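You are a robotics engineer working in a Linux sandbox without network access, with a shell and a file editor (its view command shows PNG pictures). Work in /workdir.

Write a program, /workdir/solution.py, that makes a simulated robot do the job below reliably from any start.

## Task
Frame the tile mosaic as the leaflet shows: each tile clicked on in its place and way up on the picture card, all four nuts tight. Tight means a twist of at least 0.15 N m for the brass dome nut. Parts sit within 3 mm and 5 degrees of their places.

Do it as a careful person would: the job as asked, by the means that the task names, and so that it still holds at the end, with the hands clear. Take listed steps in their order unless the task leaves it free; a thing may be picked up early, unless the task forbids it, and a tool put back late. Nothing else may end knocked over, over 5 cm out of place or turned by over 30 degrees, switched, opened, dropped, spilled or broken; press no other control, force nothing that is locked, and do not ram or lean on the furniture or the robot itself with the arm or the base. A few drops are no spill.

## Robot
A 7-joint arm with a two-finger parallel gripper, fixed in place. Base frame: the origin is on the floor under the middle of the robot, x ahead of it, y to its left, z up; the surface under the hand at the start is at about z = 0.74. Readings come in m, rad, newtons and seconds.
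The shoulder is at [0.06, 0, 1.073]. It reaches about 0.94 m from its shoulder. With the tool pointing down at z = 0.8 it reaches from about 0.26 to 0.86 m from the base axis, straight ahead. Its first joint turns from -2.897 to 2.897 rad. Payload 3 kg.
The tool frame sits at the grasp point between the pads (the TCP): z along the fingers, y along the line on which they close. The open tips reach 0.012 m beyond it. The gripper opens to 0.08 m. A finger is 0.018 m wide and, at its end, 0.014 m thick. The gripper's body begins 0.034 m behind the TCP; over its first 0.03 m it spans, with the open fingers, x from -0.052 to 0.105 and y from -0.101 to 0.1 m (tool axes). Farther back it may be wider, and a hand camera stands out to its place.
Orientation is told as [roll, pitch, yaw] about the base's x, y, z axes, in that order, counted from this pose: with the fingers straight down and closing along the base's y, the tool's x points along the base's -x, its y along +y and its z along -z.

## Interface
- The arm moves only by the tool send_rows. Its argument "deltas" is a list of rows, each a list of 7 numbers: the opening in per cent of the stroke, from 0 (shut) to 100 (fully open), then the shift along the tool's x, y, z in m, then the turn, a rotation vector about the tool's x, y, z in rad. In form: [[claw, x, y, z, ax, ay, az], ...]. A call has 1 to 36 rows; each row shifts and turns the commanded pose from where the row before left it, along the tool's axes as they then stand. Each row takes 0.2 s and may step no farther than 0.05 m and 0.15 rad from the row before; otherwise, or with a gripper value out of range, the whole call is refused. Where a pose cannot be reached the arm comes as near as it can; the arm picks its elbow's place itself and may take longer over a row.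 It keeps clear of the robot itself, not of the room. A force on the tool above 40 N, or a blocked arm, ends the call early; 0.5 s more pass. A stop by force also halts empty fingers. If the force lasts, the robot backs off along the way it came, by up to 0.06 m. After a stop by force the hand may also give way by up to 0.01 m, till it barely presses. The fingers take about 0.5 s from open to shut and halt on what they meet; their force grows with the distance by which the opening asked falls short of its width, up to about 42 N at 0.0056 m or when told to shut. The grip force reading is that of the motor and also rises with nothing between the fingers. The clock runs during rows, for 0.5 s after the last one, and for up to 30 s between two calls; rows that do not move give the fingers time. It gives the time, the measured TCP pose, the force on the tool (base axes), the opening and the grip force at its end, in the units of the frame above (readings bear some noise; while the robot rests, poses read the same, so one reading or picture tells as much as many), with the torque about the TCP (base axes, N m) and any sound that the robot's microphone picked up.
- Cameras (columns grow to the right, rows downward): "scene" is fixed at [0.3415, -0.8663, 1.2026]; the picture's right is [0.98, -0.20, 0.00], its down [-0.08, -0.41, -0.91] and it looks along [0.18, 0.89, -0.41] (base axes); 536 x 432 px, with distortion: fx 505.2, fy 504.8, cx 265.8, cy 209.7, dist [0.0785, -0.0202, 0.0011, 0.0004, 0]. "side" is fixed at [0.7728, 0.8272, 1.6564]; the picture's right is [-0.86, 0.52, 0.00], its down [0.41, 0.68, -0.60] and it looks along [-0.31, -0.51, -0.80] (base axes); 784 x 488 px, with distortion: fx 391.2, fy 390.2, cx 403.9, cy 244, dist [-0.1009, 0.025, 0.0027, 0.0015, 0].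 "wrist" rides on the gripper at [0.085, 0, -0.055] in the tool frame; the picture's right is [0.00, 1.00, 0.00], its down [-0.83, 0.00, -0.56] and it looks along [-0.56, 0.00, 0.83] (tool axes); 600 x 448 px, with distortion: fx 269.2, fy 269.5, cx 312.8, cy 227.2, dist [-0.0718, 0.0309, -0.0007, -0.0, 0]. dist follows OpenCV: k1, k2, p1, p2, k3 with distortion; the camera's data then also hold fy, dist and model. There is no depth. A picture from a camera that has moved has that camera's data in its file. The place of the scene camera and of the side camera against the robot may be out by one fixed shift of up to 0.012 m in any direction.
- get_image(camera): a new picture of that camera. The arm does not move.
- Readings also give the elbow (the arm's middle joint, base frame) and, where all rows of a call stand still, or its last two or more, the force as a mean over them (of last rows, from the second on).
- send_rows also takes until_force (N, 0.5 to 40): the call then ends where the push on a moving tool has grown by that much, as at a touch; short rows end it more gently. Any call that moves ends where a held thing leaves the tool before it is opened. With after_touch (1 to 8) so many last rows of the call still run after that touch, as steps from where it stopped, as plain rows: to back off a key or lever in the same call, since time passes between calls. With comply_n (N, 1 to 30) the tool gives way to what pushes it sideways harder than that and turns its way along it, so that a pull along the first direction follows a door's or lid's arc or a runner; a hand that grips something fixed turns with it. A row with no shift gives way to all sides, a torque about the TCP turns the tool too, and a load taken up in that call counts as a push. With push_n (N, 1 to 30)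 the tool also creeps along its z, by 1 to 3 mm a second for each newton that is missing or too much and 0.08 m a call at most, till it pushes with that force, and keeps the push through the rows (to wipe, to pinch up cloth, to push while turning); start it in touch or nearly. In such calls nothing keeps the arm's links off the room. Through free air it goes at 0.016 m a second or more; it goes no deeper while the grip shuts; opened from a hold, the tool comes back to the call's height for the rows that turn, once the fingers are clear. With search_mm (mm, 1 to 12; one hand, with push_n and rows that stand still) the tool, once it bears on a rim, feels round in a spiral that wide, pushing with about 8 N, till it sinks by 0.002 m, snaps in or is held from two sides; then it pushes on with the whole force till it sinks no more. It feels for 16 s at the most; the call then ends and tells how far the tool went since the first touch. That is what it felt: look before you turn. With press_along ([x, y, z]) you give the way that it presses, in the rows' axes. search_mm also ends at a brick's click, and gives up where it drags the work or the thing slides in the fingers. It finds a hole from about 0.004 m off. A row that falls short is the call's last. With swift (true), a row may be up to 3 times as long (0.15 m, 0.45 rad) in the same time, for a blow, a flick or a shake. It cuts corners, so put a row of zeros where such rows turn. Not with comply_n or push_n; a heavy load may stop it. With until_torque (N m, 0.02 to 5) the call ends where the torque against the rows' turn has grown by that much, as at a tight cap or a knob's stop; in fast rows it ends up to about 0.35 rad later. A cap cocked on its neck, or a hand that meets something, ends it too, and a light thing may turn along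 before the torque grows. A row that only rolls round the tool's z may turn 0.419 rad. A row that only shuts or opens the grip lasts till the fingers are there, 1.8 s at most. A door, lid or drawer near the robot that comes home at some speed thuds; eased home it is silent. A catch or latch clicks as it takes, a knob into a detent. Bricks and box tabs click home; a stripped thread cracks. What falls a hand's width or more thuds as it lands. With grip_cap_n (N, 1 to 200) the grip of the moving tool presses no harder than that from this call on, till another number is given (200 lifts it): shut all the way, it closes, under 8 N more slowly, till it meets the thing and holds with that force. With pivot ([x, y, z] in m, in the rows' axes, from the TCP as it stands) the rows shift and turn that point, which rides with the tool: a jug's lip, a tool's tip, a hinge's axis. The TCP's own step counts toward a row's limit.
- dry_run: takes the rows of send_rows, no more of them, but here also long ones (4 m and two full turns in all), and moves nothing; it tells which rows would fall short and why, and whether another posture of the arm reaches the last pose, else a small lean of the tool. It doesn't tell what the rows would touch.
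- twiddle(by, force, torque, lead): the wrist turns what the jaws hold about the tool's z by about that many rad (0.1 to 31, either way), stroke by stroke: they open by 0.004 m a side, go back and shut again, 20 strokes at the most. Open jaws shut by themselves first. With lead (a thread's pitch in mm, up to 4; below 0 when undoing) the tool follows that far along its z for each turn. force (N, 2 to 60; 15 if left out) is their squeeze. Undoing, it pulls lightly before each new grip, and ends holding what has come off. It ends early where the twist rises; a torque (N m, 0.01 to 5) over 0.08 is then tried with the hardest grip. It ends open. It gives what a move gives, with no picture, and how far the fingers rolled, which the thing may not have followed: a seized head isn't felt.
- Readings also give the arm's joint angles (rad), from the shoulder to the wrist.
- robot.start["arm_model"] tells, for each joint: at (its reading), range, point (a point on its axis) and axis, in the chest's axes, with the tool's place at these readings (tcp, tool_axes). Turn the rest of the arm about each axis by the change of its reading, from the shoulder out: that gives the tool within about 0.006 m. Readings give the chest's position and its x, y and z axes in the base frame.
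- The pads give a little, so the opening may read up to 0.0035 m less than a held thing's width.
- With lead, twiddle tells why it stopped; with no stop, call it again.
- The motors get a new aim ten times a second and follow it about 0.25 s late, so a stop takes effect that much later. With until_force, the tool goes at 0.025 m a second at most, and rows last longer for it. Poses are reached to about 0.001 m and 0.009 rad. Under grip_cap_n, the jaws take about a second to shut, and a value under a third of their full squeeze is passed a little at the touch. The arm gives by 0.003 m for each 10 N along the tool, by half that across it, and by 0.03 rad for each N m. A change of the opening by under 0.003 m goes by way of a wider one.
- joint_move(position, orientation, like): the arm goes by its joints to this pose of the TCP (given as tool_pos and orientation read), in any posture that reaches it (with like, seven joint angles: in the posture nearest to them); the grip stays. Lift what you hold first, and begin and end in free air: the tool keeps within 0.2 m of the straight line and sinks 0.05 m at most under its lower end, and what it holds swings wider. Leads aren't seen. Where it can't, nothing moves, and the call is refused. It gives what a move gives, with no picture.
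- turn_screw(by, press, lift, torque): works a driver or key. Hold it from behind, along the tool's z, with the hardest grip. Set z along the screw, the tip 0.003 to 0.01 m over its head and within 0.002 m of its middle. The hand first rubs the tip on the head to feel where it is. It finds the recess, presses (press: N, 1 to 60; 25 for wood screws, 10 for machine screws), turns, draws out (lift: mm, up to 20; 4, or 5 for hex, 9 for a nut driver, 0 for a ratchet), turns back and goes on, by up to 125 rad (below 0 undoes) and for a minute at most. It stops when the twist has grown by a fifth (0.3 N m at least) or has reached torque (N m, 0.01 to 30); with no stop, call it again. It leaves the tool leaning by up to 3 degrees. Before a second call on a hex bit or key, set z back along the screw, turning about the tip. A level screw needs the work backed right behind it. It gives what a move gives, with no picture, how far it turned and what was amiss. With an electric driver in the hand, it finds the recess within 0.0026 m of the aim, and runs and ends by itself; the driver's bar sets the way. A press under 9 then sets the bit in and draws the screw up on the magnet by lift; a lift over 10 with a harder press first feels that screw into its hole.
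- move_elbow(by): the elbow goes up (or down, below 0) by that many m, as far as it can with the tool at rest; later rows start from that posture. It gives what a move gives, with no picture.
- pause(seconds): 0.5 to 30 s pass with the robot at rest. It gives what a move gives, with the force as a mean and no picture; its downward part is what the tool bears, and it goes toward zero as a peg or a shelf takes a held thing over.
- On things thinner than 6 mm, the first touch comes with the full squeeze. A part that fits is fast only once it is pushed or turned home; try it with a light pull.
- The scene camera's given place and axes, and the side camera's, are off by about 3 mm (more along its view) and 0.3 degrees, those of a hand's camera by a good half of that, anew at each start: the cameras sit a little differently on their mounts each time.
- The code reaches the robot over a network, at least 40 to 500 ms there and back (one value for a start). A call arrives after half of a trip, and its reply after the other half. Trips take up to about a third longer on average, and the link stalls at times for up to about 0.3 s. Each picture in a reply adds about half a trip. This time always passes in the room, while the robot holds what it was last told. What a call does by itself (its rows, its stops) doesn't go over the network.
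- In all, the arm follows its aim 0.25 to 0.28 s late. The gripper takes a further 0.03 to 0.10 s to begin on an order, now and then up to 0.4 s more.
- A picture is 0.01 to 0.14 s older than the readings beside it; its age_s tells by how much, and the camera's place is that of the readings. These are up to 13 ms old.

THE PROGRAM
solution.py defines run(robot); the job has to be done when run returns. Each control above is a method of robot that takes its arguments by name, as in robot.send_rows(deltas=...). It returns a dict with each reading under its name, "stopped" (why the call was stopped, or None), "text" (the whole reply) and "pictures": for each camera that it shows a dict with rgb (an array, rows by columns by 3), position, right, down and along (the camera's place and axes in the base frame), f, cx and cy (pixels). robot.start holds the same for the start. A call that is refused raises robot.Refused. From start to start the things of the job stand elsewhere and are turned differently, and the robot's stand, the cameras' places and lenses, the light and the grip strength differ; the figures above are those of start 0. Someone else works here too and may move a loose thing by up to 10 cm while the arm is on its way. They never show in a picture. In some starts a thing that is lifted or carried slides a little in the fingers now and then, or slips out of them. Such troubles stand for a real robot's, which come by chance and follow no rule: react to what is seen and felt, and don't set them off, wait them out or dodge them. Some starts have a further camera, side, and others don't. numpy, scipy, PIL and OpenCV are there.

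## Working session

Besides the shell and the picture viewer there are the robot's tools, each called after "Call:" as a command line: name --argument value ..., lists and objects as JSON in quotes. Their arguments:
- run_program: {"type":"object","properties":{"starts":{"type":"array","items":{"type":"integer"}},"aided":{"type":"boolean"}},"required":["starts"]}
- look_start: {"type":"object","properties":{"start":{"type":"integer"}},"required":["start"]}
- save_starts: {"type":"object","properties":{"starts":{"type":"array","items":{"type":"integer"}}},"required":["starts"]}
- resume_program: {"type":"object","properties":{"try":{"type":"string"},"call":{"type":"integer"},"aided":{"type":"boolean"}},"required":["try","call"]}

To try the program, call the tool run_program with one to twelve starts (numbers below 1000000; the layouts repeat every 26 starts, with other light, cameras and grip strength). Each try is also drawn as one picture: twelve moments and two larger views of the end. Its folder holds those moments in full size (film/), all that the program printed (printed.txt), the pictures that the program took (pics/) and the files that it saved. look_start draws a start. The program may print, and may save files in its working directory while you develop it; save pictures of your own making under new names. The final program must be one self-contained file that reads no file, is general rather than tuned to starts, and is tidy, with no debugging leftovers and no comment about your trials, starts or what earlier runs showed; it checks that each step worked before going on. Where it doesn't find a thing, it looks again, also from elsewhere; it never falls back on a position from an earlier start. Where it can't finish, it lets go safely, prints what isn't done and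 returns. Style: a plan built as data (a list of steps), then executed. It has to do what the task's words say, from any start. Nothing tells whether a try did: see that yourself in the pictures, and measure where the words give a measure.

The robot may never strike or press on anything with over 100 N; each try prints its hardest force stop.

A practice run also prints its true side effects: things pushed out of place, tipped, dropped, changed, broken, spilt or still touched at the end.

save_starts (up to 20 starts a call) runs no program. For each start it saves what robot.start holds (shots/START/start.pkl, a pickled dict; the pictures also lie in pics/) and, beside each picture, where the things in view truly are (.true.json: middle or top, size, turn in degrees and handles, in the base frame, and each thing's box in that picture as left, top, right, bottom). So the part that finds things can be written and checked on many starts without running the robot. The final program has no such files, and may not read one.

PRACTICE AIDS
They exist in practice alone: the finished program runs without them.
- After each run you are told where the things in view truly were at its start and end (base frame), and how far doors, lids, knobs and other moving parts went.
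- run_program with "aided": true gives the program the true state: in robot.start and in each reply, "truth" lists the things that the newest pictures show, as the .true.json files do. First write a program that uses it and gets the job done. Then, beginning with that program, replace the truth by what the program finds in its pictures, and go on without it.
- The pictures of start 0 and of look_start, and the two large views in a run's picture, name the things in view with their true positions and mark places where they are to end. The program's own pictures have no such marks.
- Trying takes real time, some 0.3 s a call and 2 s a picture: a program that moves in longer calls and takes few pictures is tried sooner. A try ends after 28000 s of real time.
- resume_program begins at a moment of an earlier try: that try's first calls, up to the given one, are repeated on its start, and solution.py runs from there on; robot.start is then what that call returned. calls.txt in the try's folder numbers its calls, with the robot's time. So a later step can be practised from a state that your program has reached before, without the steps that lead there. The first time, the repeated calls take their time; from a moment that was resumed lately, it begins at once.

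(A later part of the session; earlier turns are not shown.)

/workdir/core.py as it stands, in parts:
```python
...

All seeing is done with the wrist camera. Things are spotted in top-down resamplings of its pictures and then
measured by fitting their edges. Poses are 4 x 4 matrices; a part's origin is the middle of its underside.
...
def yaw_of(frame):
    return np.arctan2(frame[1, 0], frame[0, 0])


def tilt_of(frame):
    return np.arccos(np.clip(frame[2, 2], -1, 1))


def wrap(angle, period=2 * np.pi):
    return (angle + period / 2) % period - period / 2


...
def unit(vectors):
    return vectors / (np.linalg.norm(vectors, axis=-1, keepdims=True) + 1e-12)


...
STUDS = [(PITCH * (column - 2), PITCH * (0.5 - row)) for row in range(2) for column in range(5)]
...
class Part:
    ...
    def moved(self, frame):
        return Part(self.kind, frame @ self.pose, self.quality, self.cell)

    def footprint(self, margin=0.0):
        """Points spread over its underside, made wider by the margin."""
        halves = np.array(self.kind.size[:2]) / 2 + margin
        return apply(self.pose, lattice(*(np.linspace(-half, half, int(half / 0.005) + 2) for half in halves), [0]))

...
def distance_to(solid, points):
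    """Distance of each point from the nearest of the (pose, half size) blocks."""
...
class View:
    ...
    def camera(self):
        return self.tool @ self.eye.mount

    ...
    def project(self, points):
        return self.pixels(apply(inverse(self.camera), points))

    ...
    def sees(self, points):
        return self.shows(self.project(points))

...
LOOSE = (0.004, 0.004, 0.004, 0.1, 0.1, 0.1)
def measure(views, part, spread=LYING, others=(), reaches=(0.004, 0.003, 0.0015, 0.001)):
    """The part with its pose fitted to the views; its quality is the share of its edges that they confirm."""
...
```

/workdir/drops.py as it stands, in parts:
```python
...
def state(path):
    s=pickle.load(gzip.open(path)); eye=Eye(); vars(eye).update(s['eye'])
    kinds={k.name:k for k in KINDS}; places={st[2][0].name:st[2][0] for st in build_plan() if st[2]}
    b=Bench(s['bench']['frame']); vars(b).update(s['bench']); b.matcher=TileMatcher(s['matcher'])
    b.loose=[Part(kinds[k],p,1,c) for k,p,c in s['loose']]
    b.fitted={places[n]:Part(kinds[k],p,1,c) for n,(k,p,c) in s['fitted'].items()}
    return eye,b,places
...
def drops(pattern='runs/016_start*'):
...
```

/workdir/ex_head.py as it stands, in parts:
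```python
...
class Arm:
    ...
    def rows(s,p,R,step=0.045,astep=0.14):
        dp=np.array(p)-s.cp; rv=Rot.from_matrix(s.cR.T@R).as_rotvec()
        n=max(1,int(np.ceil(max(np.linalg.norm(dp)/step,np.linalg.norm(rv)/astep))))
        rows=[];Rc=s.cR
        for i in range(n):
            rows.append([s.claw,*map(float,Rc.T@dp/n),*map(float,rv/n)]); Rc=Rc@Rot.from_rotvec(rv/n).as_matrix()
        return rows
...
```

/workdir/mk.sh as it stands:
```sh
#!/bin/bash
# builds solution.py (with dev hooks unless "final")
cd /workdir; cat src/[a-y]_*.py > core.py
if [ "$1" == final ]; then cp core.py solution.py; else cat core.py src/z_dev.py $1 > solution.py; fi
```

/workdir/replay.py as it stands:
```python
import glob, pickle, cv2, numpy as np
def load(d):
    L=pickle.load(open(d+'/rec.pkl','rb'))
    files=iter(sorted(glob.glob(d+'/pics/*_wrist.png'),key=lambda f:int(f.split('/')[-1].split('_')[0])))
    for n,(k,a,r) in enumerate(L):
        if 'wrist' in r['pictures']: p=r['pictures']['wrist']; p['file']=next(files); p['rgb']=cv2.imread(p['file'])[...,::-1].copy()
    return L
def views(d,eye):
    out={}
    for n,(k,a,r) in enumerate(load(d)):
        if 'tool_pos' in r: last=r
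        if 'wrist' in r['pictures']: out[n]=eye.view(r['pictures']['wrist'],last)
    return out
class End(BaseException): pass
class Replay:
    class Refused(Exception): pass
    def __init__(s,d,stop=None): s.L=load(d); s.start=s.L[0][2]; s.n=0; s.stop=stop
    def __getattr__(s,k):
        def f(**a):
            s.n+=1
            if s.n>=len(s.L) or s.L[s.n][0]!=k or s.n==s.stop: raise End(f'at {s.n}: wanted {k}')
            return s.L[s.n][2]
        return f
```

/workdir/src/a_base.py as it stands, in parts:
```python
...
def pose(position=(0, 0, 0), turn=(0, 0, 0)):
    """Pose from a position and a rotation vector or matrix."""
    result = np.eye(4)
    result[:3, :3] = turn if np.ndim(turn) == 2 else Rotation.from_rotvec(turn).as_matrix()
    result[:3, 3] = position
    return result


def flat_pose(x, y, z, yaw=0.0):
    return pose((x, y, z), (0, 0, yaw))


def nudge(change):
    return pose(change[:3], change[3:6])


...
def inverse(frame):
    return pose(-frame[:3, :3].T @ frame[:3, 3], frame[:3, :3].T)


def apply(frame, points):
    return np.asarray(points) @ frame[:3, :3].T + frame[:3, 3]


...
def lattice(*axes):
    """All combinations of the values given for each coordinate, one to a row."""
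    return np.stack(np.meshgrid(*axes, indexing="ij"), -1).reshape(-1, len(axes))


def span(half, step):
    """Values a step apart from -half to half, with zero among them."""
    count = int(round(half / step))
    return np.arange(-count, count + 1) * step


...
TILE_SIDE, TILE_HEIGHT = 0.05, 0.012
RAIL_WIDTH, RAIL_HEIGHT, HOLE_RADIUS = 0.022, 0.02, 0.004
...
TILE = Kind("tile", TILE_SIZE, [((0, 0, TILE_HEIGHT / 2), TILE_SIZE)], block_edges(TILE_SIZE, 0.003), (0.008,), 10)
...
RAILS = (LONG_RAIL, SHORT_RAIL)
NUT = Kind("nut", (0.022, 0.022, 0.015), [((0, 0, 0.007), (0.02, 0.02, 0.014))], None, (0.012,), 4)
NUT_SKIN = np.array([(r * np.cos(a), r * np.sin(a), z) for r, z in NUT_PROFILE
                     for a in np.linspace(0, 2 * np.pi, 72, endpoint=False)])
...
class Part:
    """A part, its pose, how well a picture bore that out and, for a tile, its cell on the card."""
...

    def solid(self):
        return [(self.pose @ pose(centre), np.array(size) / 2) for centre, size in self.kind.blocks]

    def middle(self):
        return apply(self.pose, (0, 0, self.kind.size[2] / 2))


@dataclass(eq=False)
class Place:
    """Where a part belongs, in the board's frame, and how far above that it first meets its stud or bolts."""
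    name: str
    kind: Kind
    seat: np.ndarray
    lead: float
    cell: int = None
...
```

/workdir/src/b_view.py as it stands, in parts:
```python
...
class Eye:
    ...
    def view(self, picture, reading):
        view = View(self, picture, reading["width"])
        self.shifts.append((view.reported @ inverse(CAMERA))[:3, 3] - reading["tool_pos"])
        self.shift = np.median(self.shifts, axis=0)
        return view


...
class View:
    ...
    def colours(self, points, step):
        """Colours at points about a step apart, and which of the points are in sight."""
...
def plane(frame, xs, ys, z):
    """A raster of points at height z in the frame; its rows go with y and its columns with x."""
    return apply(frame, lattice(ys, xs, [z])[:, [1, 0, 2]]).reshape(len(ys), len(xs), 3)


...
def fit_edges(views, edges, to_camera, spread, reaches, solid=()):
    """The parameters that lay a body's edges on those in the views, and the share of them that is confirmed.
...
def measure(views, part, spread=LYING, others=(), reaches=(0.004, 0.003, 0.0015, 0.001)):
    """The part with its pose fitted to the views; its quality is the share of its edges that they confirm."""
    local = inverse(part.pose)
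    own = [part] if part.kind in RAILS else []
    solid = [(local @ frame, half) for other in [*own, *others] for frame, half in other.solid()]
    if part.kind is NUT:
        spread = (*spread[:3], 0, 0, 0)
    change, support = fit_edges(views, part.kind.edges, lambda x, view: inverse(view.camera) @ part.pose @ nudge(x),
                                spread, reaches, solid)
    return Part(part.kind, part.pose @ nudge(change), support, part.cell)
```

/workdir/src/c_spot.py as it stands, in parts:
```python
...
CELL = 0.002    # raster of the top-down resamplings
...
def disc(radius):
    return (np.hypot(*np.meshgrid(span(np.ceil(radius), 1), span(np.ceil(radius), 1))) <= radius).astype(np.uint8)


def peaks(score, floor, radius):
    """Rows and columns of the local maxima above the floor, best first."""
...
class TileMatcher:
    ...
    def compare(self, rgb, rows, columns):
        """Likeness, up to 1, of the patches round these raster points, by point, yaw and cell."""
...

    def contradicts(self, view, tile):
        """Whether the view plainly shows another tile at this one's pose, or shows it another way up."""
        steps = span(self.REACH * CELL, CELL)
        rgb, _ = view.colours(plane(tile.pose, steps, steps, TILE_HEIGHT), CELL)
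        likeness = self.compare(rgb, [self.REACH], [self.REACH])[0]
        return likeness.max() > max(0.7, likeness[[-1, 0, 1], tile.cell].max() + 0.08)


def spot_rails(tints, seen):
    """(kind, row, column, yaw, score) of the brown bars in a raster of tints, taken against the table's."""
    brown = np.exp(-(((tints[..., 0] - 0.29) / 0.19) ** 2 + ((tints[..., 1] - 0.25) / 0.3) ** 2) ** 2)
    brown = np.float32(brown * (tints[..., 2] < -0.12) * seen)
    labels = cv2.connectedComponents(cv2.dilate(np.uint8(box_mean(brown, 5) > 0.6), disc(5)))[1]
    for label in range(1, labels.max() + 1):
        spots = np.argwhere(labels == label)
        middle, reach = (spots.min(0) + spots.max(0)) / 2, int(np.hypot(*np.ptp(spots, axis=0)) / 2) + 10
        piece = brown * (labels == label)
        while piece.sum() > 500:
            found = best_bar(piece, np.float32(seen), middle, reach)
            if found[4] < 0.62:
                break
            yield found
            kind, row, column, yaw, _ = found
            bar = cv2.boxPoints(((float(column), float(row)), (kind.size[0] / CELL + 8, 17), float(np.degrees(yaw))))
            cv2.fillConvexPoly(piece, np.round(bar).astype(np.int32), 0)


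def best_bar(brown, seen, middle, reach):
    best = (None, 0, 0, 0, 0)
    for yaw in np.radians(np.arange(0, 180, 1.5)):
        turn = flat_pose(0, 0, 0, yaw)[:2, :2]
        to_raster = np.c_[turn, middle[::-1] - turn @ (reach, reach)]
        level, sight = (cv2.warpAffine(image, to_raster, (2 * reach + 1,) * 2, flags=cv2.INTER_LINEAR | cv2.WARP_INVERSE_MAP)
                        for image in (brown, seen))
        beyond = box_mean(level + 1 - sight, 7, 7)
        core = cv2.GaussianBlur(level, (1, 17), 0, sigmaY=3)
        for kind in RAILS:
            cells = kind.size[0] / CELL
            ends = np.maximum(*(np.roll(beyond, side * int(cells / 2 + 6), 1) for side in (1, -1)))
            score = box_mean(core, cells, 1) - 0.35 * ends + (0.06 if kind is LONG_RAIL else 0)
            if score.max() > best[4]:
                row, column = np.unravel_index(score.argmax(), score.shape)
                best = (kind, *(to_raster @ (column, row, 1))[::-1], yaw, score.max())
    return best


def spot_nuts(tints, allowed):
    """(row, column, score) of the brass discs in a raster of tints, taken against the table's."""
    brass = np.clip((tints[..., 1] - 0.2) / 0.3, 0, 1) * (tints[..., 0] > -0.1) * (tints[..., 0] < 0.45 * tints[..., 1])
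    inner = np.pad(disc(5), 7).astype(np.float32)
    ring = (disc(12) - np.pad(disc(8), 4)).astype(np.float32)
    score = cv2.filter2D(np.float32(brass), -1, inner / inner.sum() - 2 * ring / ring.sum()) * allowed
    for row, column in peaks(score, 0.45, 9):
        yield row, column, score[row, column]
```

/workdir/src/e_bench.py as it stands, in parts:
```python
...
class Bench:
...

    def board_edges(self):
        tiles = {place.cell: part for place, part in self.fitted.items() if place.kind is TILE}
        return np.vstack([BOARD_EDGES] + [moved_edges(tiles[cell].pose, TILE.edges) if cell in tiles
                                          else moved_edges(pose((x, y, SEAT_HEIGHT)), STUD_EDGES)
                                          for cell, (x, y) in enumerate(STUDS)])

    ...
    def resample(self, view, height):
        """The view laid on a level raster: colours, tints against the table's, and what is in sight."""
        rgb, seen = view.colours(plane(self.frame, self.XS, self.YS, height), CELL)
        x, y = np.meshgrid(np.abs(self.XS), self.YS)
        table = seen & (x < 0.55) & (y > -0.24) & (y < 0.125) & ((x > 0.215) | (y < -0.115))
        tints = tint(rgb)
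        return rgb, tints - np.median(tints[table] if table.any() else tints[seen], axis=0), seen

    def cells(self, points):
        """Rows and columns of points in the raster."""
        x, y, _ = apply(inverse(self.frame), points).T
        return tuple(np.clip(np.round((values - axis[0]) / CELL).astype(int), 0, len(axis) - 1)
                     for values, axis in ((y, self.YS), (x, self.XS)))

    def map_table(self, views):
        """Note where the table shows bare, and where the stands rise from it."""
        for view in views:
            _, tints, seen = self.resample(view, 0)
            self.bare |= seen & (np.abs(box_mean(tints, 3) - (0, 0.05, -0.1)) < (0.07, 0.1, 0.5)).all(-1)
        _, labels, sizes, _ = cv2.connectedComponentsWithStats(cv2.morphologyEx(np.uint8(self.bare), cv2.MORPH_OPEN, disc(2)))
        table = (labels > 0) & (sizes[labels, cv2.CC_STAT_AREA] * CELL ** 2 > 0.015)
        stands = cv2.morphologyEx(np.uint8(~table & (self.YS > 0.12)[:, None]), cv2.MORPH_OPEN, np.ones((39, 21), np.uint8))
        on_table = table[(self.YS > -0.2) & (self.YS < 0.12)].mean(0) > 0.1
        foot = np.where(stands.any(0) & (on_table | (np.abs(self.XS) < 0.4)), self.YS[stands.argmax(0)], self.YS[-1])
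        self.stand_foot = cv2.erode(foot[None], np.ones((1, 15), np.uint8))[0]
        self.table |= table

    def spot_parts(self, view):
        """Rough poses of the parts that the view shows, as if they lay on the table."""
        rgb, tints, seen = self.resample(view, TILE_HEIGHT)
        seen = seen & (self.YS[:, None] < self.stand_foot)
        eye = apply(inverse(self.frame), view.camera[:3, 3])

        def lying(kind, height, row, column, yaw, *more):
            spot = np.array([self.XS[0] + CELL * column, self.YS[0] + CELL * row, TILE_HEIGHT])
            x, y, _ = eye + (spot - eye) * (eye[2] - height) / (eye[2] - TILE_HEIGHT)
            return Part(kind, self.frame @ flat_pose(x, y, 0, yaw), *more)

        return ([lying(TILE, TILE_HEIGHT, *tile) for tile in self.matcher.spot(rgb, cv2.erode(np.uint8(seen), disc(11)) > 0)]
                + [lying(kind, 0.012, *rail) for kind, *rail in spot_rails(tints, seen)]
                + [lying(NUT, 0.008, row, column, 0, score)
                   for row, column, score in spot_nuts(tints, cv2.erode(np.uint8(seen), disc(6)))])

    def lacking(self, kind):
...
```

View /workdir/start0/pics/000_side.png

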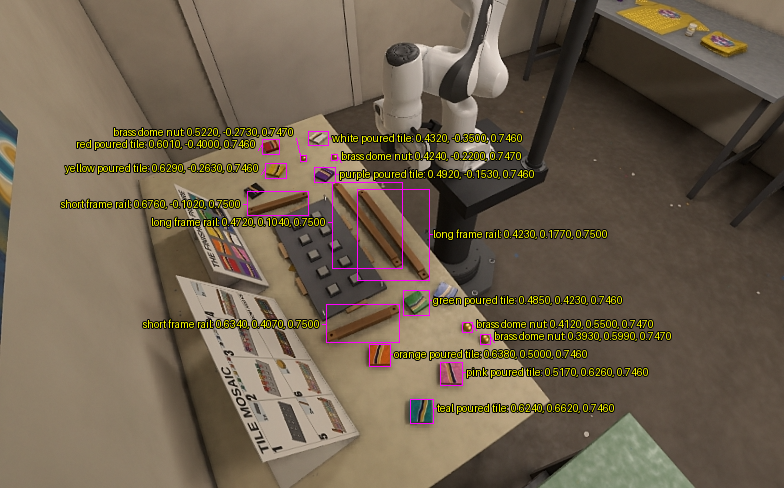

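```bash
cd /workdir && ./mk.sh && python drops.py && cat > t30.py <<'E'
from drops import *
import sys
D=list(drops()); rows=[]
for i in map(int,sys.argv[2:]):
    name,b,place,views,at,t=D[i]; c=np.array(t['centre']) if t else at+(0,0,.02); h=int(sys.argv[1]); ims=[]
    for v in views:
        x,y=v.project(c); im=cv2.resize(cv2.getRectSubPix(np.uint8(v.rgb),(2*h,2*h),(float(x),float(y))),(150,150),interpolation=cv2.INTER_CUBIC)
        cv2.putText(im,str(i),(3,14),0,.5,(255,255,0)); ims.append(im)
    while len(ims)<4: ims.append(ims[0]*0)
    rows.append(np.hstack(ims))
if len(rows)%2: rows.append(rows[0]*0)
cv2.imwrite('v/a.png',np.vstack([np.hstack(rows[i:i+2]) for i in range(0,len(rows),2)])[...,::-1])
E
```

```text
0 start10:248 long rail None 4 ([23.0, -153.0, 11.0], 180, 'moved', 73)
1 start10:267 short rail None 4 ([-238.0, 26.0, 11.0], 0, 'moved', 60)
2 start10:284 nut None 4 ([-221.0, -113.0, 8.0], 0, 'moved', 44)
3 start10:301 nut None 4 ([209.0, 61.0, 8.0], 0, 'moved', 33)
4 _start2:77 tile 3 4 ([-40.0, 20.0, 36.0], 0, 'moved', 74)
5 _start2:102 tile 5 4 ([87.0, -78.0, 20.0], 7, 'moved', 35)
6 _start2:120 tile 7 4 ([191.0, -32.0, 22.0], 7, 'moved', 10)
7 _start2:138 tile 9 4 None
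8 _start2:156 tile 6 4 ([-103.0, -25.0, 27.0], 8, 'moved', 41)
9 _start2:174 tile 8 4 None
10 start53:119 tile 5 4 ([-63.0, -63.0, 26.0], 17, 'moved', 75)
11 start53:137 tile 7 4 ([80.0, -39.0, 27.0], 20, 'moved', 33)
12 start53:162 tile 6 4 ([-239.0, -109.0, 26.0], 90, 'moved', 114)
13 start53:180 tile 8 4 None
14 start56:254 long rail None 4 ([-14.0, -124.0, 15.0], 20, 'moved', 42)
15 start56:274 short rail None 4 ([-240.0, -13.0, 11.0], 90, 'moved', 58)
16 start56:316 nut None 4 ([247.0, -35.0, 11.0], 90, 'moved', 69)
17 start59:357 nut None 4 ([-209.0, -78.0, 8.0], 0, 'moved', 24)
18 start59:373 nut None 4 ([293.0, 59.0, 8.0], 180, 'moved', 115)
19 start59:391 nut None 4 ([37.0, -63.0, 40.0], 6, 'moved', 68)
20 start59:422 nut None 4 ([-63.0, -56.0, 39.0], 0, 'moved', 67)
21 _start8:129 tile 7 4 ([40.0, -19.0, 28.0], 12, 'moved', 42)
22 _start8:145 tile 9 4 None
23 _start8:161 tile 6 4 ([-230.0, -66.0, 6.0], 0, 'moved', 57)
24 _start8:179 tile 8 4 None
```

```bash
cd /workdir && python t30.py 28 2 3 16 17 18 19 20 12
```

```text
(no output)
```

View /workdir/v/a.png

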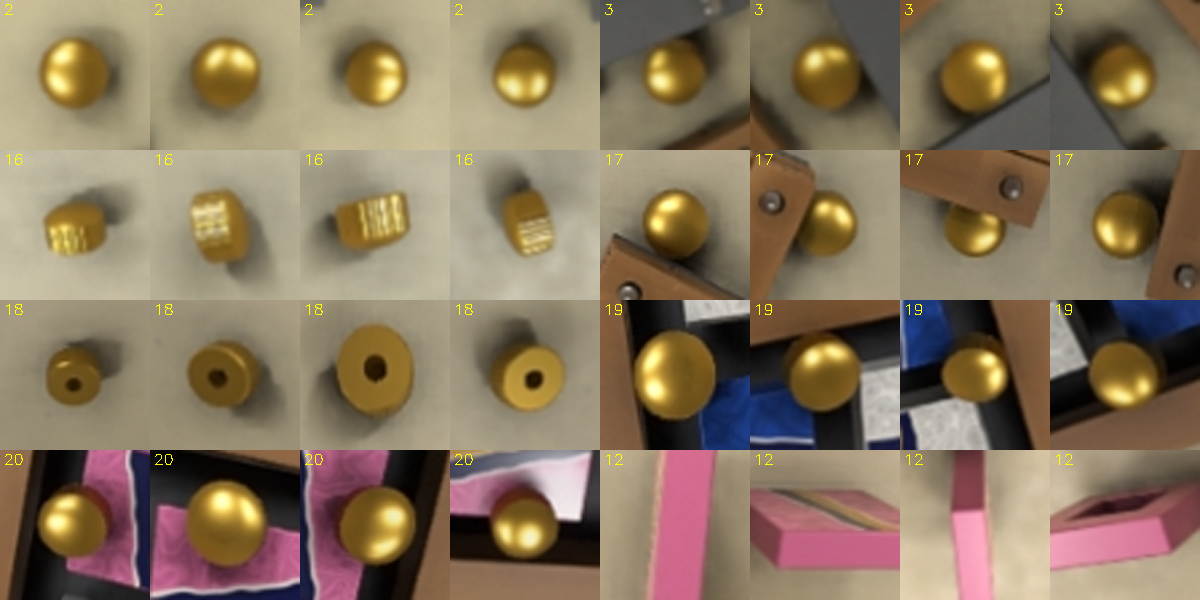

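```bash
cd /workdir && cp -r src src_ctx4 && python - <<'E'
import re
def sub(f,a,b):
    s=open(f).read(); assert s.count(a)==1,(f,a,s.count(a)); open(f,'w').write(s.replace(a,b))
sub('src/a_base.py','''    def solid(self):
        return [(self.pose @ pose(centre), np.array(size) / 2) for centre, size in self.kind.blocks]
''','''    def solid(self):
        return [(self.pose @ pose(centre), np.array(size) / 2) for centre, size in self.kind.blocks]

    def corners(self):
        if self.kind is NUT:
            return apply(self.pose, NUT_SKIN[::6])
        x, y, z = self.kind.size
        return apply(self.pose, lattice([-x / 2, x / 2], [-y / 2, y / 2], [0, z]))

    def turned(self, turn):
        """The part turned about its middle by a rotation vector in its own axes."""
        middle = pose((0, 0, self.kind.size[2] / 2))
        return Part(self.kind, self.pose @ middle @ pose(turn=turn) @ inverse(middle), self.quality, self.cell)
''')
sub('src/b_view.py','''    local = inverse(part.pose)
    own = [part] if part.kind in RAILS else []
    solid = [(local @ frame, half) for other in [*own, *others] for frame, half in other.solid()]
    if part.kind is NUT:
        spread = (*spread[:3], 0, 0, 0)
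    change, support = fit_edges(views, part.kind.edges, lambda x, view: inverse(view.camera) @ part.pose @ nudge(x),
                                spread, reaches, solid)
    return Part(part.kind, part.pose @ nudge(change), support, part.cell)
''','''    own = [part] if part.kind in RAILS else []
    solid = [(inverse(part.pose) @ frame, half) for other in [*own, *others] for frame, half in other.solid()]
    middle = pose(part.middle())
    about_middle = inverse(middle) @ part.pose
    change, support = fit_edges(views, part.kind.edges, lambda x, view: inverse(view.camera) @ middle @ nudge(x) @ about_middle,
                                spread, reaches, solid)
    return Part(part.kind, middle @ nudge(change) @ about_middle, support, part.cell)
''')
sub('src/c_spot.py','''    def contradicts(self, view, tile):
        """Whether the view plainly shows another tile at this one's pose, or shows it another way up."""
        steps = span(self.REACH * CELL, CELL)
        rgb, _ = view.colours(plane(tile.pose, steps, steps, TILE_HEIGHT), CELL)
        likeness = self.compare(rgb, [self.REACH], [self.REACH])[0]
''','''    def face(self, view, tile):
        """Likeness, by yaw and cell, of what the view shows where the tile's face should be."""
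        steps = span(self.REACH * CELL, CELL)
        rgb, _ = view.colours(plane(tile.pose, steps, steps, TILE_HEIGHT), CELL)
        return self.compare(rgb, [self.REACH], [self.REACH])[0]

    def contradicts(self, view, tile):
        """Whether the view plainly shows another tile at this one's pose, or shows it another way up."""
        likeness = self.face(view, tile)
''')
sub('src/c_spot.py','''def spot_nuts(tints, allowed):
    """(row, column, score) of the brass discs in a raster of tints, taken against the table's."""
    brass = np.clip((tints[..., 1] - 0.2) / 0.3, 0, 1) * (tints[..., 0] > -0.1) * (tints[..., 0] < 0.45 * tints[..., 1])
    inner = np.pad(disc(5), 7).astype(np.float32)
    ring = (disc(12) - np.pad(disc(8), 4)).astype(np.float32)
    score = cv2.filter2D(np.float32(brass), -1, inner / inner.sum() - 2 * ring / ring.sum()) * allowed
    for row, column in peaks(score, 0.45, 9):
        yield row, column, score[row, column]
''','''def brassiness(tints):
    return np.clip((tints[..., 1] - 0.2) / 0.3, 0, 1) * (tints[..., 0] > -0.1) * (tints[..., 0] < 0.45 * tints[..., 1])


def spot_nuts(brass, allowed, floor=0.45, apart_from_brass=2.0):
    """(row, column, yaw, score) of the discs in a raster of brassiness."""
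    inner = np.pad(disc(5), 7).astype(np.float32)
    ring = (disc(12) - np.pad(disc(8), 4)).astype(np.float32)
    score = cv2.filter2D(np.float32(brass), -1, inner / inner.sum() - apart_from_brass * ring / ring.sum()) * allowed
    for row, column in peaks(score, floor, 9):
        yield row, column, 0.0, score[row, column]


def edge_field(rgb):
    """The edges of a raster as complex numbers of size up to 1, at twice the angle of their normals."""
    roots = cv2.GaussianBlur(16 * np.sqrt(np.maximum(rgb, 0)), (0, 0), 0.7)
    slope = cv2.Scharr(roots, -1, 1, 0, scale=1 / 32) + 1j * cv2.Scharr(roots, -1, 0, 1, scale=1 / 32)
    return (slope ** 2).sum(-1) / ((np.abs(slope) ** 2).sum(-1) + 60)


def spot_outlines(field, allowed, length, width):
    """(row, column, yaw, score) of the rectangles of this size in an edge field."""
    rows, columns = np.nonzero(allowed)
    along = np.linspace(-0.8, 0.8, 5)
    sides = np.array([along + 1j, along - 1j, 1 + 1j * along, -1 + 1j * along])
    sides = (sides.real * length + 1j * sides.imag * width) / (2 * CELL)
    padded = np.pad(field, 20).astype(np.complex64)
    score, best_yaw = np.zeros((2, *allowed.shape), np.float32)
    for yaw in np.radians(np.arange(0, 90 if length == width else 180, 6)):
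        spots = np.round(sides * np.exp(1j * yaw))[..., None] + (20 + 20j)
        across = (padded * np.exp(-2j * yaw)).real[rows + spots.imag.astype(int), columns + spots.real.astype(int)]
        fit = np.maximum(across.mean(1) * [[-1], [-1], [1], [1]] + 0.1, 0).prod(0) ** 0.25
        better = fit > score[rows, columns]
        score[rows[better], columns[better]], best_yaw[rows[better], columns[better]] = fit[better], yaw
    for row, column in peaks(score, 0.3, 6):
        yield row, column, best_yaw[row, column], score[row, column]
''')
sub('src/c_spot.py','''def spot_rails(tints, seen):
    """(kind, row, column, yaw, score) of the brown bars in a raster of tints, taken against the table's."""
    brown = np.exp(-(((tints[..., 0] - 0.29) / 0.19) ** 2 + ((tints[..., 1] - 0.25) / 0.3) ** 2) ** 2)
    brown = np.float32(brown * (tints[..., 2] < -0.12) * seen)
''','''def brownness(tints):
    brown = np.exp(-(((tints[..., 0] - 0.29) / 0.19) ** 2 + ((tints[..., 1] - 0.25) / 0.3) ** 2) ** 2)
    return brown * (tints[..., 2] < -0.12)


def spot_rails(brown, seen, kinds=RAILS):
    """(kind, row, column, yaw, score) of the bars in a raster of brownness."""
    brown = np.float32(brown * seen)
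''')
sub('src/c_spot.py','found = best_bar(piece, np.float32(seen), middle, reach)','found = best_bar(piece, np.float32(seen), middle, reach, kinds)')
sub('src/c_spot.py','def best_bar(brown, seen, middle, reach):','def best_bar(brown, seen, middle, reach, kinds):')
sub('src/c_spot.py','        for kind in RAILS:\n            cells','        for kind in kinds:\n            cells')
sub('src/e_bench.py','''spot_rails(tints, seen)]
                + [lying(NUT, 0.008, row, column, 0, score)
                   for row, column, score in spot_nuts(tints, cv2.erode(np.uint8(seen), disc(6)))])
''','''spot_rails(brownness(tints), seen)]
                + [lying(NUT, 0.008, *nut) for nut in spot_nuts(brassiness(tints), cv2.erode(np.uint8(seen), disc(6)))])
''')
E
cat > src/e_stray.py <<'E'
# ---------------------------------------------------------------- finding a part that has fallen

def spot_strays(bench, views, kind):
    """Rough poses, the likeliest first, of parts of this kind at any height where nothing is known to be."""
    relief, spotted = bench.relief(), []
    for top in np.arange(0.011, 0.056, 0.012 if kind in RAILS else 0.005):
        rgbs, tints, sights = map(np.array, zip(*(bench.resample(view, top) for view in views)))
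        free = (sights.sum(0) >= min(2, len(views))) & (relief < top - 0.005) & (bench.YS[:, None] < bench.stand_foot + 0.03)

        def agreed(layers):
            return (layers * sights).sum(0) / np.maximum(sights.sum(0), 1)

        def add(spots, depth, turn=(0, 0, 0)):
            for *_, row, column, yaw, score in spots:
                frame = bench.frame @ flat_pose(bench.XS[0] + CELL * column, bench.YS[0] + CELL * row,
                                                max(top, 2 * depth) - depth - kind.size[2] / 2, yaw)
                spotted.append(Part(kind, frame, score).turned(turn))

        if kind is NUT:
            add(spot_nuts(agreed(brassiness(tints)) ** 2, free, 0.25, 0.7), 0.004)
        elif kind is TILE:
            field = agreed(np.array([edge_field(rgb) for rgb in rgbs]))
            add(spot_outlines(field, free, TILE_SIDE, TILE_SIDE), TILE_HEIGHT / 2)
            if top > TILE_SIDE - 0.003:
                add(spot_outlines(field, free, TILE_SIDE, TILE_HEIGHT), TILE_SIDE / 2, (np.pi / 2, 0, 0))
        else:
            add(spot_rails(agreed(brownness(tints)), free, [kind]), RAIL_HEIGHT / 2)
    return sorted(spotted, key=lambda part: -part.quality)


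E
python - <<'E'
def sub(f,a,b):
    s=open(f).read(); assert s.count(a)==1,(f,a,s.count(a)); open(f,'w').write(s.replace(a,b))
sub('/workdir/src/e_bench.py','''    def map_table(self, views):''','''    def relief(self):
        """Raster of the heights of the board and of the parts that are known."""
        heights = np.zeros(self.table.shape, np.float32)
        blocks = [apply(frame, lattice(*zip(-half, half))) for frame, half in self.solid()[1:]]
        for corners in sorted(blocks, key=lambda corners: corners[:, 2].max()):
            rim = cv2.convexHull(np.int32(self.cells(corners)[::-1]).T.copy())
            cv2.fillConvexPoly(heights, rim, corners[:, 2].max() - self.frame[2, 3])
        return heights

    def map_table(self, views):''')
E
./mk.sh; cat > t31.py <<'E'
from drops import *
import time,sys,multiprocessing as mp
cv2.setNumThreads(1)
D=list(drops())
def f(i):
    name,b,place,views,at,t=D[i]; t0=time.time(); S=spot_strays(b,views,place.kind)
    c=np.array(t['centre']) if t else None
    d=[np.round((p.middle()-c)*1e3).astype(int).tolist() for p in S] if t else []
    good=[k for k,x in enumerate(d) if np.hypot(x[0],x[1])<8 and abs(x[2])<8]
    return f"{i} {place.kind.name} n={len(S)} t={time.time()-t0:.1f} ranks {good[:3]} {[d[k] for k in good[:1]] or d[:2]} q {[round(float(p.quality),2) for p in S[:4]]} {[round(float(S[k].quality),2) for k in good[:1]]}"
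for r in mp.Pool(4).imap(f,range(len(D))): print(r)
E
nproc; OMP_NUM_THREADS=1 python t31.py
```

```text
2
0 long rail n=4 t=6.9 ranks [0, 1] [[2, -1, -1]] q [0.94, 0.93, 0.85, 0.75] [0.94]
1 short rail n=6 t=5.7 ranks [0, 1] [[1, 1, -1]] q [0.93, 0.89, 0.79, 0.7] [0.93]
2 nut n=50 t=7.9 ranks [10, 14] [[0, 1, -1]] q [0.83, 0.81, 0.8, 0.8] [0.72]
3 nut n=44 t=8.0 ranks [0, 1] [[-1, 0, -1]] q [0.85, 0.75, 0.65, 0.63] [0.85]
4 tile n=238 t=18.3 ranks [1, 2, 4] [[0, 0, -1]] q [0.85, 0.82, 0.74, 0.71] [0.82]
5 tile n=296 t=19.9 ranks [0, 2, 9] [[-1, 2, 0]] q [0.81, 0.79, 0.77, 0.76] [0.81]
6 tile n=368 t=20.6 ranks [0, 1, 5] [[1, 0, 3]] q [0.91, 0.89, 0.81, 0.81] [0.91]
7 tile n=385 t=19.8 ranks [] [] q [0.84, 0.83, 0.82, 0.82] []
8 tile n=325 t=20.3 ranks [0, 2, 6] [[-1, 0, 3]] q [0.81, 0.8, 0.8, 0.71] [0.81]
9 tile n=333 t=19.6 ranks [] [] q [0.82, 0.81, 0.79, 0.78] []
10 tile n=310 t=18.2 ranks [5, 6, 14] [[-3, -1, -1]] q [0.86, 0.83, 0.78, 0.77] [0.69]
11 tile n=319 t=17.9 ranks [0, 2, 6] [[-1, 0, -7]] q [0.93, 0.91, 0.9, 0.85] [0.93]
12 tile n=288 t=17.3 ranks [7] [[1, -1, 0]] q [0.89, 0.84, 0.76, 0.76] [0.72]
13 tile n=331 t=16.6 ranks [] [] q [0.92, 0.88, 0.83, 0.81] []
14 long rail n=4 t=7.1 ranks [1] [[4, -2, -5]] q [0.9, 0.89, 0.86, 0.83] [0.89]
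15 short rail n=7 t=5.5 ranks [0, 1] [[0, 1, -1]] q [0.85, 0.81, 0.74, 0.72] [0.85]
16 nut n=48 t=7.0 ranks [13, 15, 19] [[1, -1, -4]] q [0.82, 0.8, 0.78, 0.76] [0.58]
17 nut n=52 t=7.2 ranks [0, 4] [[1, 1, -1]] q [0.84, 0.81, 0.81, 0.8] [0.84]
18 nut n=42 t=7.5 ranks [0, 1] [[-1, 0, -1]] q [0.99, 0.94, 0.85, 0.73] [0.99]
19 nut n=45 t=7.4 ranks [0, 3, 14] [[-2, 0, -3]] q [0.91, 0.9, 0.86, 0.82] [0.91]
20 nut n=47 t=7.2 ranks [3, 5, 15] [[-1, 2, -2]] q [0.84, 0.84, 0.84, 0.83] [0.83]
21 tile n=309 t=17.2 ranks [0, 3, 10] [[-1, 0, -3]] q [0.93, 0.9, 0.89, 0.89] [0.93]
22 tile n=246 t=16.5 ranks [] [] q [0.93, 0.81, 0.79, 0.79] []
23 tile n=289 t=15.9 ranks [4, 8] [[0, 0, 0]] q [0.9, 0.89, 0.82, 0.8] [0.79]
24 tile n=373 t=15.1 ranks [] [] q [0.95, 0.95, 0.89, 0.88] []
```

```bash
cd /workdir && python - <<'E'
s=open('src/e_stray.py').read()
s=s.replace('''def spot_strays(bench, views, kind):
    """Rough poses, the likeliest first, of parts of this kind at any height where nothing is known to be."""
    relief, spotted = bench.relief(), []
''','''def spot_strays(bench, views, kind, point):
    """Rough poses, the likeliest first, of parts of this kind near the point, at any height and any way up."""
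    near = np.linalg.norm(plane(bench.frame, bench.XS, bench.YS, 0)[..., :2] - point[:2], axis=-1) < 0.14 + kind.size[0] / 2
    near &= bench.YS[:, None] < bench.stand_foot + 0.03
    relief, spotted = bench.relief(), []
''').replace('''(relief < top - 0.005) & (bench.YS[:, None] < bench.stand_foot + 0.03)''','''(relief < top - 0.005) & near''')
s+='''def ways_up(part):
    """The ways in which a part that was spotted from above may lie."""
    eighths = np.arange(8) * np.pi / 4
    if part.kind is NUT:
        return [part] + [part.turned(np.pi / 2 * np.array([np.cos(a), np.sin(a), 0])) for a in eighths]
    if part.kind is TILE:
        return [part] + [part.turned(0.25 * np.array([np.cos(a), np.sin(a), 0])) for a in eighths[::2]]
    return [part.turned((a, 0, 0)) for a in eighths]


def shows_hollow(views, part):
    """Whether the middle of the part's top is much darker than its rim, as a nut's thread and a tile's socket are."""
    radius = 0.4 * part.kind.size[0] * (0.75 if part.kind is NUT else 1)
    points = apply(part.pose, [(0, 0, part.kind.size[2])] + [(radius * np.cos(a), radius * np.sin(a), part.kind.size[2])
                                                              for a in np.arange(12) * np.pi / 6])
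    light = np.array([view.colours(points, 0.001)[0].sum(1) for view in views if view.sees(points[:1])])
    print('   hollow', np.round(light[:, 0] / np.median(light[:, 1:], axis=1), 2))
    return len(light) > 0 and np.median(light[:, 0] / np.median(light[:, 1:], axis=1)) < 0.7


def face_up(matcher, views, tile, cell):
    """The tile with its axes set by the pattern of the cell; None if it is another tile or none at all."""
    best, likeness = None, np.zeros((len(matcher.YAWS), len(STUDS)))
    for side in (tile, tile.turned((np.pi, 0, 0))):
        for view in views:
            if view.sees(side.middle()) and unit(view.camera[:3, 3] - side.middle()) @ side.pose[:3, 2] > 0.25:
                seen = matcher.face(view, side)
                if seen.max() > likeness.max():
                    best, likeness = side, seen
    yaw, likest = np.unravel_index(likeness.argmax(), likeness.shape)
    print('   face', likest, cell, round(likeness.max(), 2), round(likeness[:, cell].max(), 2))
    if likeness.max() > 0.62:
        quarters = np.round(matcher.YAWS[yaw] / (np.pi / 2))
        return Part(TILE, best.turned((0, 0, quarters * np.pi / 2)).pose, tile.quality, cell) if likest == cell else None
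    if shows_hollow(views, tile):
        return Part(TILE, tile.turned((np.pi, 0, 0)).pose, tile.quality - 0.2, cell)
    return None


def locate_stray(bench, views, stray):
    """The part that fell, measured where it now lies; None if the views do not show it."""
    kind, others, found = stray.kind, bench.parts(), []
    for guess in spot_strays(bench, views, kind, stray.middle())[:4 if kind in RAILS else 24]:
        if any(np.linalg.norm(guess.middle() - part.middle()) < 0.012 and part.quality > 0.6 for part in found):
            continue
        close = [other for other in others if distance_to(other.solid(), guess.corners()).min() < 0.04]
        rough = [measure(views, way, LOOSE, close, (0.006, 0.004, 0.002)) for way in ways_up(guess)]
        found.append(measure(views, max(rough, key=lambda part: part.quality), LOOSE, close, (0.003, 0.0015, 0.001)))
    for part in sorted(found, key=lambda part: -part.quality):
        print('  ', np.round(apply(inverse(bench.frame), part.middle()) * 1e3), round(tilt_of(part.pose), 2), round(part.quality, 2))
        if part.quality < 0.45:
            break
        if distance_to(bench.solid()[1:], part.middle()) < 0.003:
            continue
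        if kind is TILE:
            part = face_up(bench.matcher, views, part, stray.cell)
        elif kind is NUT and tilt_of(part.pose) < 0.8 and shows_hollow(views, part):
            part = part.turned((np.pi, 0, 0))
        if part:
            return part
    return None


'''
open('src/e_stray.py','w').write(s)
s=open('src/e_bench.py').read()
s=s.replace('''    def board_edges(self):''','''    def parts(self):
        return [part.moved(self.board) for part in self.fitted.values()] + self.loose

    def board_edges(self):''')
open('src/e_bench.py','w').write(s)
E
./mk.sh; cat > t31.py <<'E'
from drops import *
import time,sys,io,contextlib,multiprocessing as mp
cv2.setNumThreads(1)
D=list(drops())
def f(i):
    name,b,place,views,at,t=D[i]; t0=time.time(); o=io.StringIO()
    with contextlib.redirect_stdout(o): p=locate_stray(b,views,Part(place.kind,pose(at),cell=place.cell))
    c=np.array(t['centre']) if t else None
    r=None if p is None else (np.round((p.middle()-c)*1e3,1).tolist() if t else np.round(apply(inverse(b.frame),p.middle())*1e3).tolist(),'tilt',round(np.degrees(tilt_of(p.pose))),t and t['tilt'],'yaw',t and round(wrap(np.degrees(yaw_of(p.pose))-t['yaw'],360)),round(float(p.quality),2))
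    return f"{i} {place.kind.name} t={time.time()-t0:.1f} {r}"+('\n'+o.getvalue().rstrip() if len(sys.argv)>1 else '')
for r in mp.Pool(2).imap(f,list(map(int,sys.argv[1:])) or range(len(D))): print(r)
E
OMP_NUM_THREADS=1 python t31.py
```

```text
0 long rail t=4.7 ([-0.4, -0.6, -1.5], 'tilt', 178, 180, 'yaw', 0, 0.77)
1 short rail t=4.1 ([-0.6, 0.2, -1.6], 'tilt', 1, 0, 'yaw', 0, 0.92)
2 nut t=5.2 ([0.7, 1.1, -1.9], 'tilt', 77, 0, 'yaw', 70, 0.85)
3 nut t=8.1 ([-1.2, -0.8, -2.6], 'tilt', 91, 0, 'yaw', -137, 0.76)
4 tile t=12.2 ([-0.4, -0.1, -0.1], 'tilt', 2, 0, 'yaw', 1, 0.94)
5 tile t=11.0 ([-0.1, 0.8, 0.2], 'tilt', 9, 7, 'yaw', 0, 0.91)
6 tile t=12.3 ([-0.1, -0.0, 1.5], 'tilt', 11, 7, 'yaw', 0, 0.92)
7 tile t=9.5 ([196.0, 3.0, 26.0], 'tilt', 23, None, 'yaw', None, 0.88)
8 tile t=10.5 ([0.2, 0.5, 1.2], 'tilt', 9, 8, 'yaw', 0, 0.88)
9 tile t=12.1 ([-164.0, -122.0, 13.0], 'tilt', 10, None, 'yaw', None, 0.82)
10 tile t=12.0 ([-0.1, -0.4, -1.7], 'tilt', 17, 17, 'yaw', 0, 0.87)
11 tile t=11.7 ([-0.6, 0.1, -0.8], 'tilt', 18, 20, 'yaw', -1, 0.96)
12 tile t=10.3 ([0.4, 0.7, -1.5], 'tilt', 90, 90, 'yaw', 149, 0.92)
13 tile t=12.4 ([-238.0, 8.0, 25.0], 'tilt', 1, None, 'yaw', None, 0.93)
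14 long rail t=5.4 ([2.3, -6.2, 4.1], 'tilt', 41, 20, 'yaw', 0, 0.48)
15 short rail t=4.4 ([-0.3, 0.1, -1.1], 'tilt', 89, 90, 'yaw', 180, 0.82)
16 nut t=4.0 ([-0.1, -0.0, 0.0], 'tilt', 93, 90, 'yaw', -138, 0.99)
17 nut t=4.9 ([-0.1, 0.5, 0.7], 'tilt', 2, 0, 'yaw', 128, 0.97)
18 nut t=6.4 ([-0.5, 0.1, 2.7], 'tilt', 176, 180, 'yaw', 88, 0.94)
19 nut t=12.9 ([-0.1, -0.4, -1.6], 'tilt', 6, 6, 'yaw', 65, 0.87)
20 nut t=9.9 ([-0.3, 0.5, -0.7], 'tilt', 3, 0, 'yaw', -171, 0.95)
21 tile t=10.6 ([-0.9, 0.6, 0.0], 'tilt', 12, 12, 'yaw', -1, 0.89)
22 tile t=12.0 ([222.0, -98.0, 11.0], 'tilt', 16, None, 'yaw', None, 0.93)
23 tile t=11.2 ([0.3, 0.1, 0.0], 'tilt', 1, 0, 'yaw', -1, 0.84)
24 tile t=8.4 ([-16.0, -68.0, 24.0], 'tilt', 13, None, 'yaw', None, 0.85)
```

```bash
cd /workdir && cat > t32.py <<'E'
from drops import *
import sys
D=list(drops())
for i in (2,3,16,17,18,19,20,14,0,15,1):
    name,b,place,views,at,t=D[i]; c=np.array(t['centre'])
    S=spot_strays(b,views,place.kind,at); S=[p for p in S if np.linalg.norm(p.middle()-c)<.012][:2]
    for g in S:
        R=[measure(views,w,LOOSE,b.parts(),(0.006,0.004,0.003,0.002,0.0015,0.001)) for w in ways_up(g)]
        print(i,t['tilt'],np.round((g.middle()-c)*1e3),[(round(np.degrees(tilt_of(p.pose))),round(float(p.quality),2)) for p in R])
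E
OMP_NUM_THREADS=1 python t32.py; python t30.py 150 14 0
```

```text
2 0 [ 0.  1. -1.] [(3, 1.0), (93, 0.79), (90, 0.71), (74, 0.88), (75, 0.84), (92, 0.83), (95, 0.83), (101, 0.78), (98, 0.7)]
2 0 [ 1. -0.  4.] [(3, 1.0), (87, 0.78), (88, 0.69), (90, 0.66), (74, 0.85), (82, 0.83), (93, 0.61), (102, 0.79), (97, 0.67)]
3 0 [-1.  0. -1.] [(3, 0.82), (94, 0.78), (87, 0.61), (85, 0.72), (90, 0.66), (89, 0.81), (88, 0.71), (81, 0.58), (86, 0.73)]
3 0 [0. 2. 4.] [(4, 0.84), (95, 0.72), (91, 0.64), (94, 0.46), (90, 0.64), (89, 0.81), (93, 0.59), (85, 0.58), (88, 0.73)]
16 90 [ 1. -1. -4.] [(0, 0.53), (95, 0.57), (90, 0.59), (98, 0.64), (97, 0.71), (88, 0.52), (88, 0.59), (92, 0.98), (88, 0.64)]
16 90 [ 1. -1.  1.] [(3, 0.57), (91, 0.54), (87, 0.65), (95, 0.63), (93, 0.68), (82, 0.61), (88, 0.61), (94, 0.98), (93, 0.55)]
17 0 [ 1.  1. -1.] [(2, 0.95), (90, 0.78), (92, 0.79), (84, 0.84), (84, 0.82), (90, 0.78), (87, 0.76), (94, 0.91), (88, 0.78)]
17 0 [-0. -1.  4.] [(2, 0.98), (88, 0.85), (91, 0.82), (84, 0.84), (86, 0.87), (90, 0.69), (95, 0.68), (80, 0.59), (89, 0.85)]
18 180 [-1.  0. -1.] [(4, 0.96), (94, 0.82), (109, 0.88), (104, 0.76), (112, 0.84), (70, 0.84), (74, 0.83), (76, 0.76), (68, 0.85)]
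18 180 [1. 0. 4.] [(4, 0.95), (92, 0.81), (109, 0.88), (103, 0.76), (110, 0.81), (72, 0.84), (74, 0.84), (78, 0.77), (68, 0.85)]
19 6 [-2.  0. -3.] [(7, 0.84), (86, 0.75), (93, 0.7), (82, 0.71), (88, 0.67), (86, 0.66), (105, 0.75), (107, 0.67), (90, 0.73)]
19 6 [-0.  2. -8.] [(6, 0.86), (86, 0.72), (84, 0.72), (87, 0.48), (81, 0.65), (84, 0.67), (104, 0.75), (99, 0.58), (88, 0.74)]
20 0 [-1.  2. -2.] [(3, 0.94), (98, 0.88), (95, 0.71), (93, 0.74), (87, 0.74), (78, 0.79), (89, 0.74), (79, 0.76), (86, 0.78)]
20 0 [-3.  1. -7.] [(2, 0.97), (92, 0.89), (92, 0.81), (90, 0.77), (80, 0.77), (80, 0.79), (77, 0.81), (75, 0.72), (77, 0.78)]
14 20 [ 4. -2. -5.] [(19, 0.53), (22, 0.8), (108, 0.48), (127, 0.43), (168, 0.41), (154, 0.63), (82, 0.36), (51, 0.44)]
14 20 [ 4. -7. -2.] [(19, 0.65), (38, 0.54), (106, 0.68), (138, 0.49), (161, 0.62), (144, 0.52), (74, 0.57), (41, 0.5)]
0 180 [ 2. -1. -1.] [(4, 0.7), (23, 0.55), (90, 0.53), (121, 0.51), (178, 0.78), (158, 0.6), (90, 0.55), (59, 0.53)]
0 180 [2. 2. 2.] [(20, 0.56), (23, 0.55), (90, 0.53), (121, 0.51), (160, 0.59), (158, 0.59), (82, 0.48), (59, 0.53)]
15 90 [ 0.  1. -1.] [(6, 0.55), (36, 0.33), (91, 0.65), (134, 0.33), (174, 0.48), (138, 0.37), (89, 0.82), (48, 0.29)]
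15 90 [ 1. -1.  2.] [(6, 0.54), (37, 0.34), (91, 0.64), (137, 0.37), (174, 0.49), (139, 0.39), (89, 0.82), (46, 0.33)]
1 0 [ 1.  1. -1.] [(1, 0.91), (39, 0.37), (88, 0.58), (123, 0.46), (179, 0.68), (155, 0.52), (95, 0.52), (43, 0.33)]
1 0 [ 2. -1.  2.] [(1, 0.91), (41, 0.41), (88, 0.59), (117, 0.48), (179, 0.68), (139, 0.45), (95, 0.52), (43, 0.42)]
```

```bash
cd /workdir && python - <<'E'
s=open('src/e_stray.py').read()
a=s.index('def locate_stray'); b=s.index("        print('  ', np.round(apply")
s=s[:a]+'''def locate_stray(bench, views, stray):
    """The part that fell, measured where it now lies; None if the views do not show it."""
    kind, others, found = stray.kind, bench.parts(), []

    def merit(part):
        return part.quality + (0.06 if kind is NUT and tilt_of(part.pose) < 0.5 else 0)

    def fitted(guess):
        close = [other for other in others if distance_to(other.solid(), guess.footprint()).min() < 0.04]
        return max((measure(views, way, LOOSE, close, (0.006, 0.004, 0.003, 0.002, 0.001)) for way in ways_up(guess)), key=merit)

    for guess in spot_strays(bench, views, kind, stray.middle())[:4 if kind in RAILS else 20]:
        if not any(np.linalg.norm(guess.middle() - part.middle()) < 0.012 and part.quality > 0.75 for part in found):
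            found.append(fitted(guess))
    found.sort(key=merit, reverse=True)
    for part in sorted(found + [fitted(part) for part in found[:2]], key=merit, reverse=True):
'''+s[b:]
open('src/e_stray.py','w').write(s)
E
./mk.sh; OMP_NUM_THREADS=1 python t31.py | cut -c1-90; cat > t33.py <<'E'
from core import *
from drops import state
from replay import load
import glob
ims=[]
for d in ['runs/016_start10','runs/016_start2','runs/016_start56','runs/016_start59']:
    f=sorted(glob.glob(d+'/state_*.pkz'),key=lambda f:int(f.split('_')[-1][:-4]))[0]; eye,b,pl=state(f); L=load(d)
    V=[eye.view(L[n][2]['pictures']['wrist'],L[n-1][2]) for n in range(1,16) if 'wrist' in L[n][2]['pictures'] and 'width' in L[n-1][2]][1:5]
    P=plane(b.frame,span(.225,.00075),span(.125,.00075)[::-1],.010); C=[v.colours(P,.00075) for v in V]
    im=np.uint8(sum(c*s[...,None] for c,s in C)/np.maximum(sum(s for c,s in C),1)[...,None]).copy()
    for x in np.arange(-.2,.21,.02): cv2.line(im,(int(300+x/.00075),0),(int(300+x/.00075),8),(255,0,0))
    for y in np.arange(-.12,.121,.02): cv2.line(im,(0,int(167+y/.00075)),(8,int(167+y/.00075)),(255,0,0))
    ims.append(im)
cv2.imwrite('v/a.png',np.vstack([np.hstack(ims[:2]),np.hstack(ims[2:])])[...,::-1])
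E
python t33.py
```

```text
0 long rail t=8.2 ([-0.8, -0.9, -1.8], 'tilt', 176, 180, 'yaw', 0, 0.78)
1 short rail t=6.1 ([-0.6, 0.2, -1.6], 'tilt', 1, 0, 'yaw', 0, 0.92)
2 nut t=7.3 ([-0.8, -0.2, -0.2], 'tilt', 3, 0, 'yaw', 75, 1.0)
3 nut t=13.3 ([-0.5, 0.3, 0.7], 'tilt', 3, 0, 'yaw', -124, 0.81)
4 tile t=11.0 ([-0.4, -0.0, -0.1], 'tilt', 2, 0, 'yaw', 1, 0.97)
5 tile t=16.1 ([-0.1, 0.7, 0.1], 'tilt', 8, 7, 'yaw', 0, 0.94)
6 tile t=13.3 ([-0.1, -0.0, 1.3], 'tilt', 10, 7, 'yaw', 0, 0.93)
7 tile t=11.6 ([196.0, 3.0, 26.0], 'tilt', 23, None, 'yaw', None, 0.89)
8 tile t=12.1 ([0.3, 0.4, 1.3], 'tilt', 9, 8, 'yaw', 0, 0.89)
9 tile t=11.6 ([-164.0, -122.0, 13.0], 'tilt', 10, None, 'yaw', None, 0.83)
10 tile t=13.2 ([-0.1, -0.4, -1.7], 'tilt', 17, 17, 'yaw', 0, 0.87)
11 tile t=11.0 ([-0.6, 0.1, -0.8], 'tilt', 18, 20, 'yaw', -1, 0.95)
12 tile t=14.9 ([0.4, 0.7, -1.4], 'tilt', 90, 90, 'yaw', 138, 0.92)
13 tile t=15.0 ([-238.0, 8.0, 25.0], 'tilt', 0, None, 'yaw', None, 0.93)
14 long rail t=9.7 ([0.4, 0.6, -0.3], 'tilt', 19, 20, 'yaw', 0, 0.82)
15 short rail t=6.9 ([-0.3, 0.1, -1.1], 'tilt', 89, 90, 'yaw', 180, 0.82)
16 nut t=6.1 ([-0.2, -0.0, -0.1], 'tilt', 94, 90, 'yaw', -158, 0.98)
17 nut t=8.4 ([-0.1, 0.5, 0.6], 'tilt', 2, 0, 'yaw', 128, 0.96)
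18 nut t=11.3 ([-0.3, 0.4, 3.4], 'tilt', 178, 180, 'yaw', 88, 0.96)
19 nut t=20.9 ([0.1, -0.2, -2.1], 'tilt', 6, 6, 'yaw', 69, 0.86)
20 nut t=19.4 ([-0.5, 0.5, -1.2], 'tilt', 2, 0, 'yaw', -170, 0.97)
21 tile t=13.6 ([-0.9, 0.5, -0.1], 'tilt', 11, 12, 'yaw', -1, 0.88)
22 tile t=14.6 ([222.0, -98.0, 11.0], 'tilt', 16, None, 'yaw', None, 0.93)
23 tile t=13.7 ([0.3, 0.1, -0.0], 'tilt', 1, 0, 'yaw', -1, 0.85)
24 tile t=11.4 ([-16.0, -69.0, 24.0], 'tilt', 13, None, 'yaw', None, 0.85)
```

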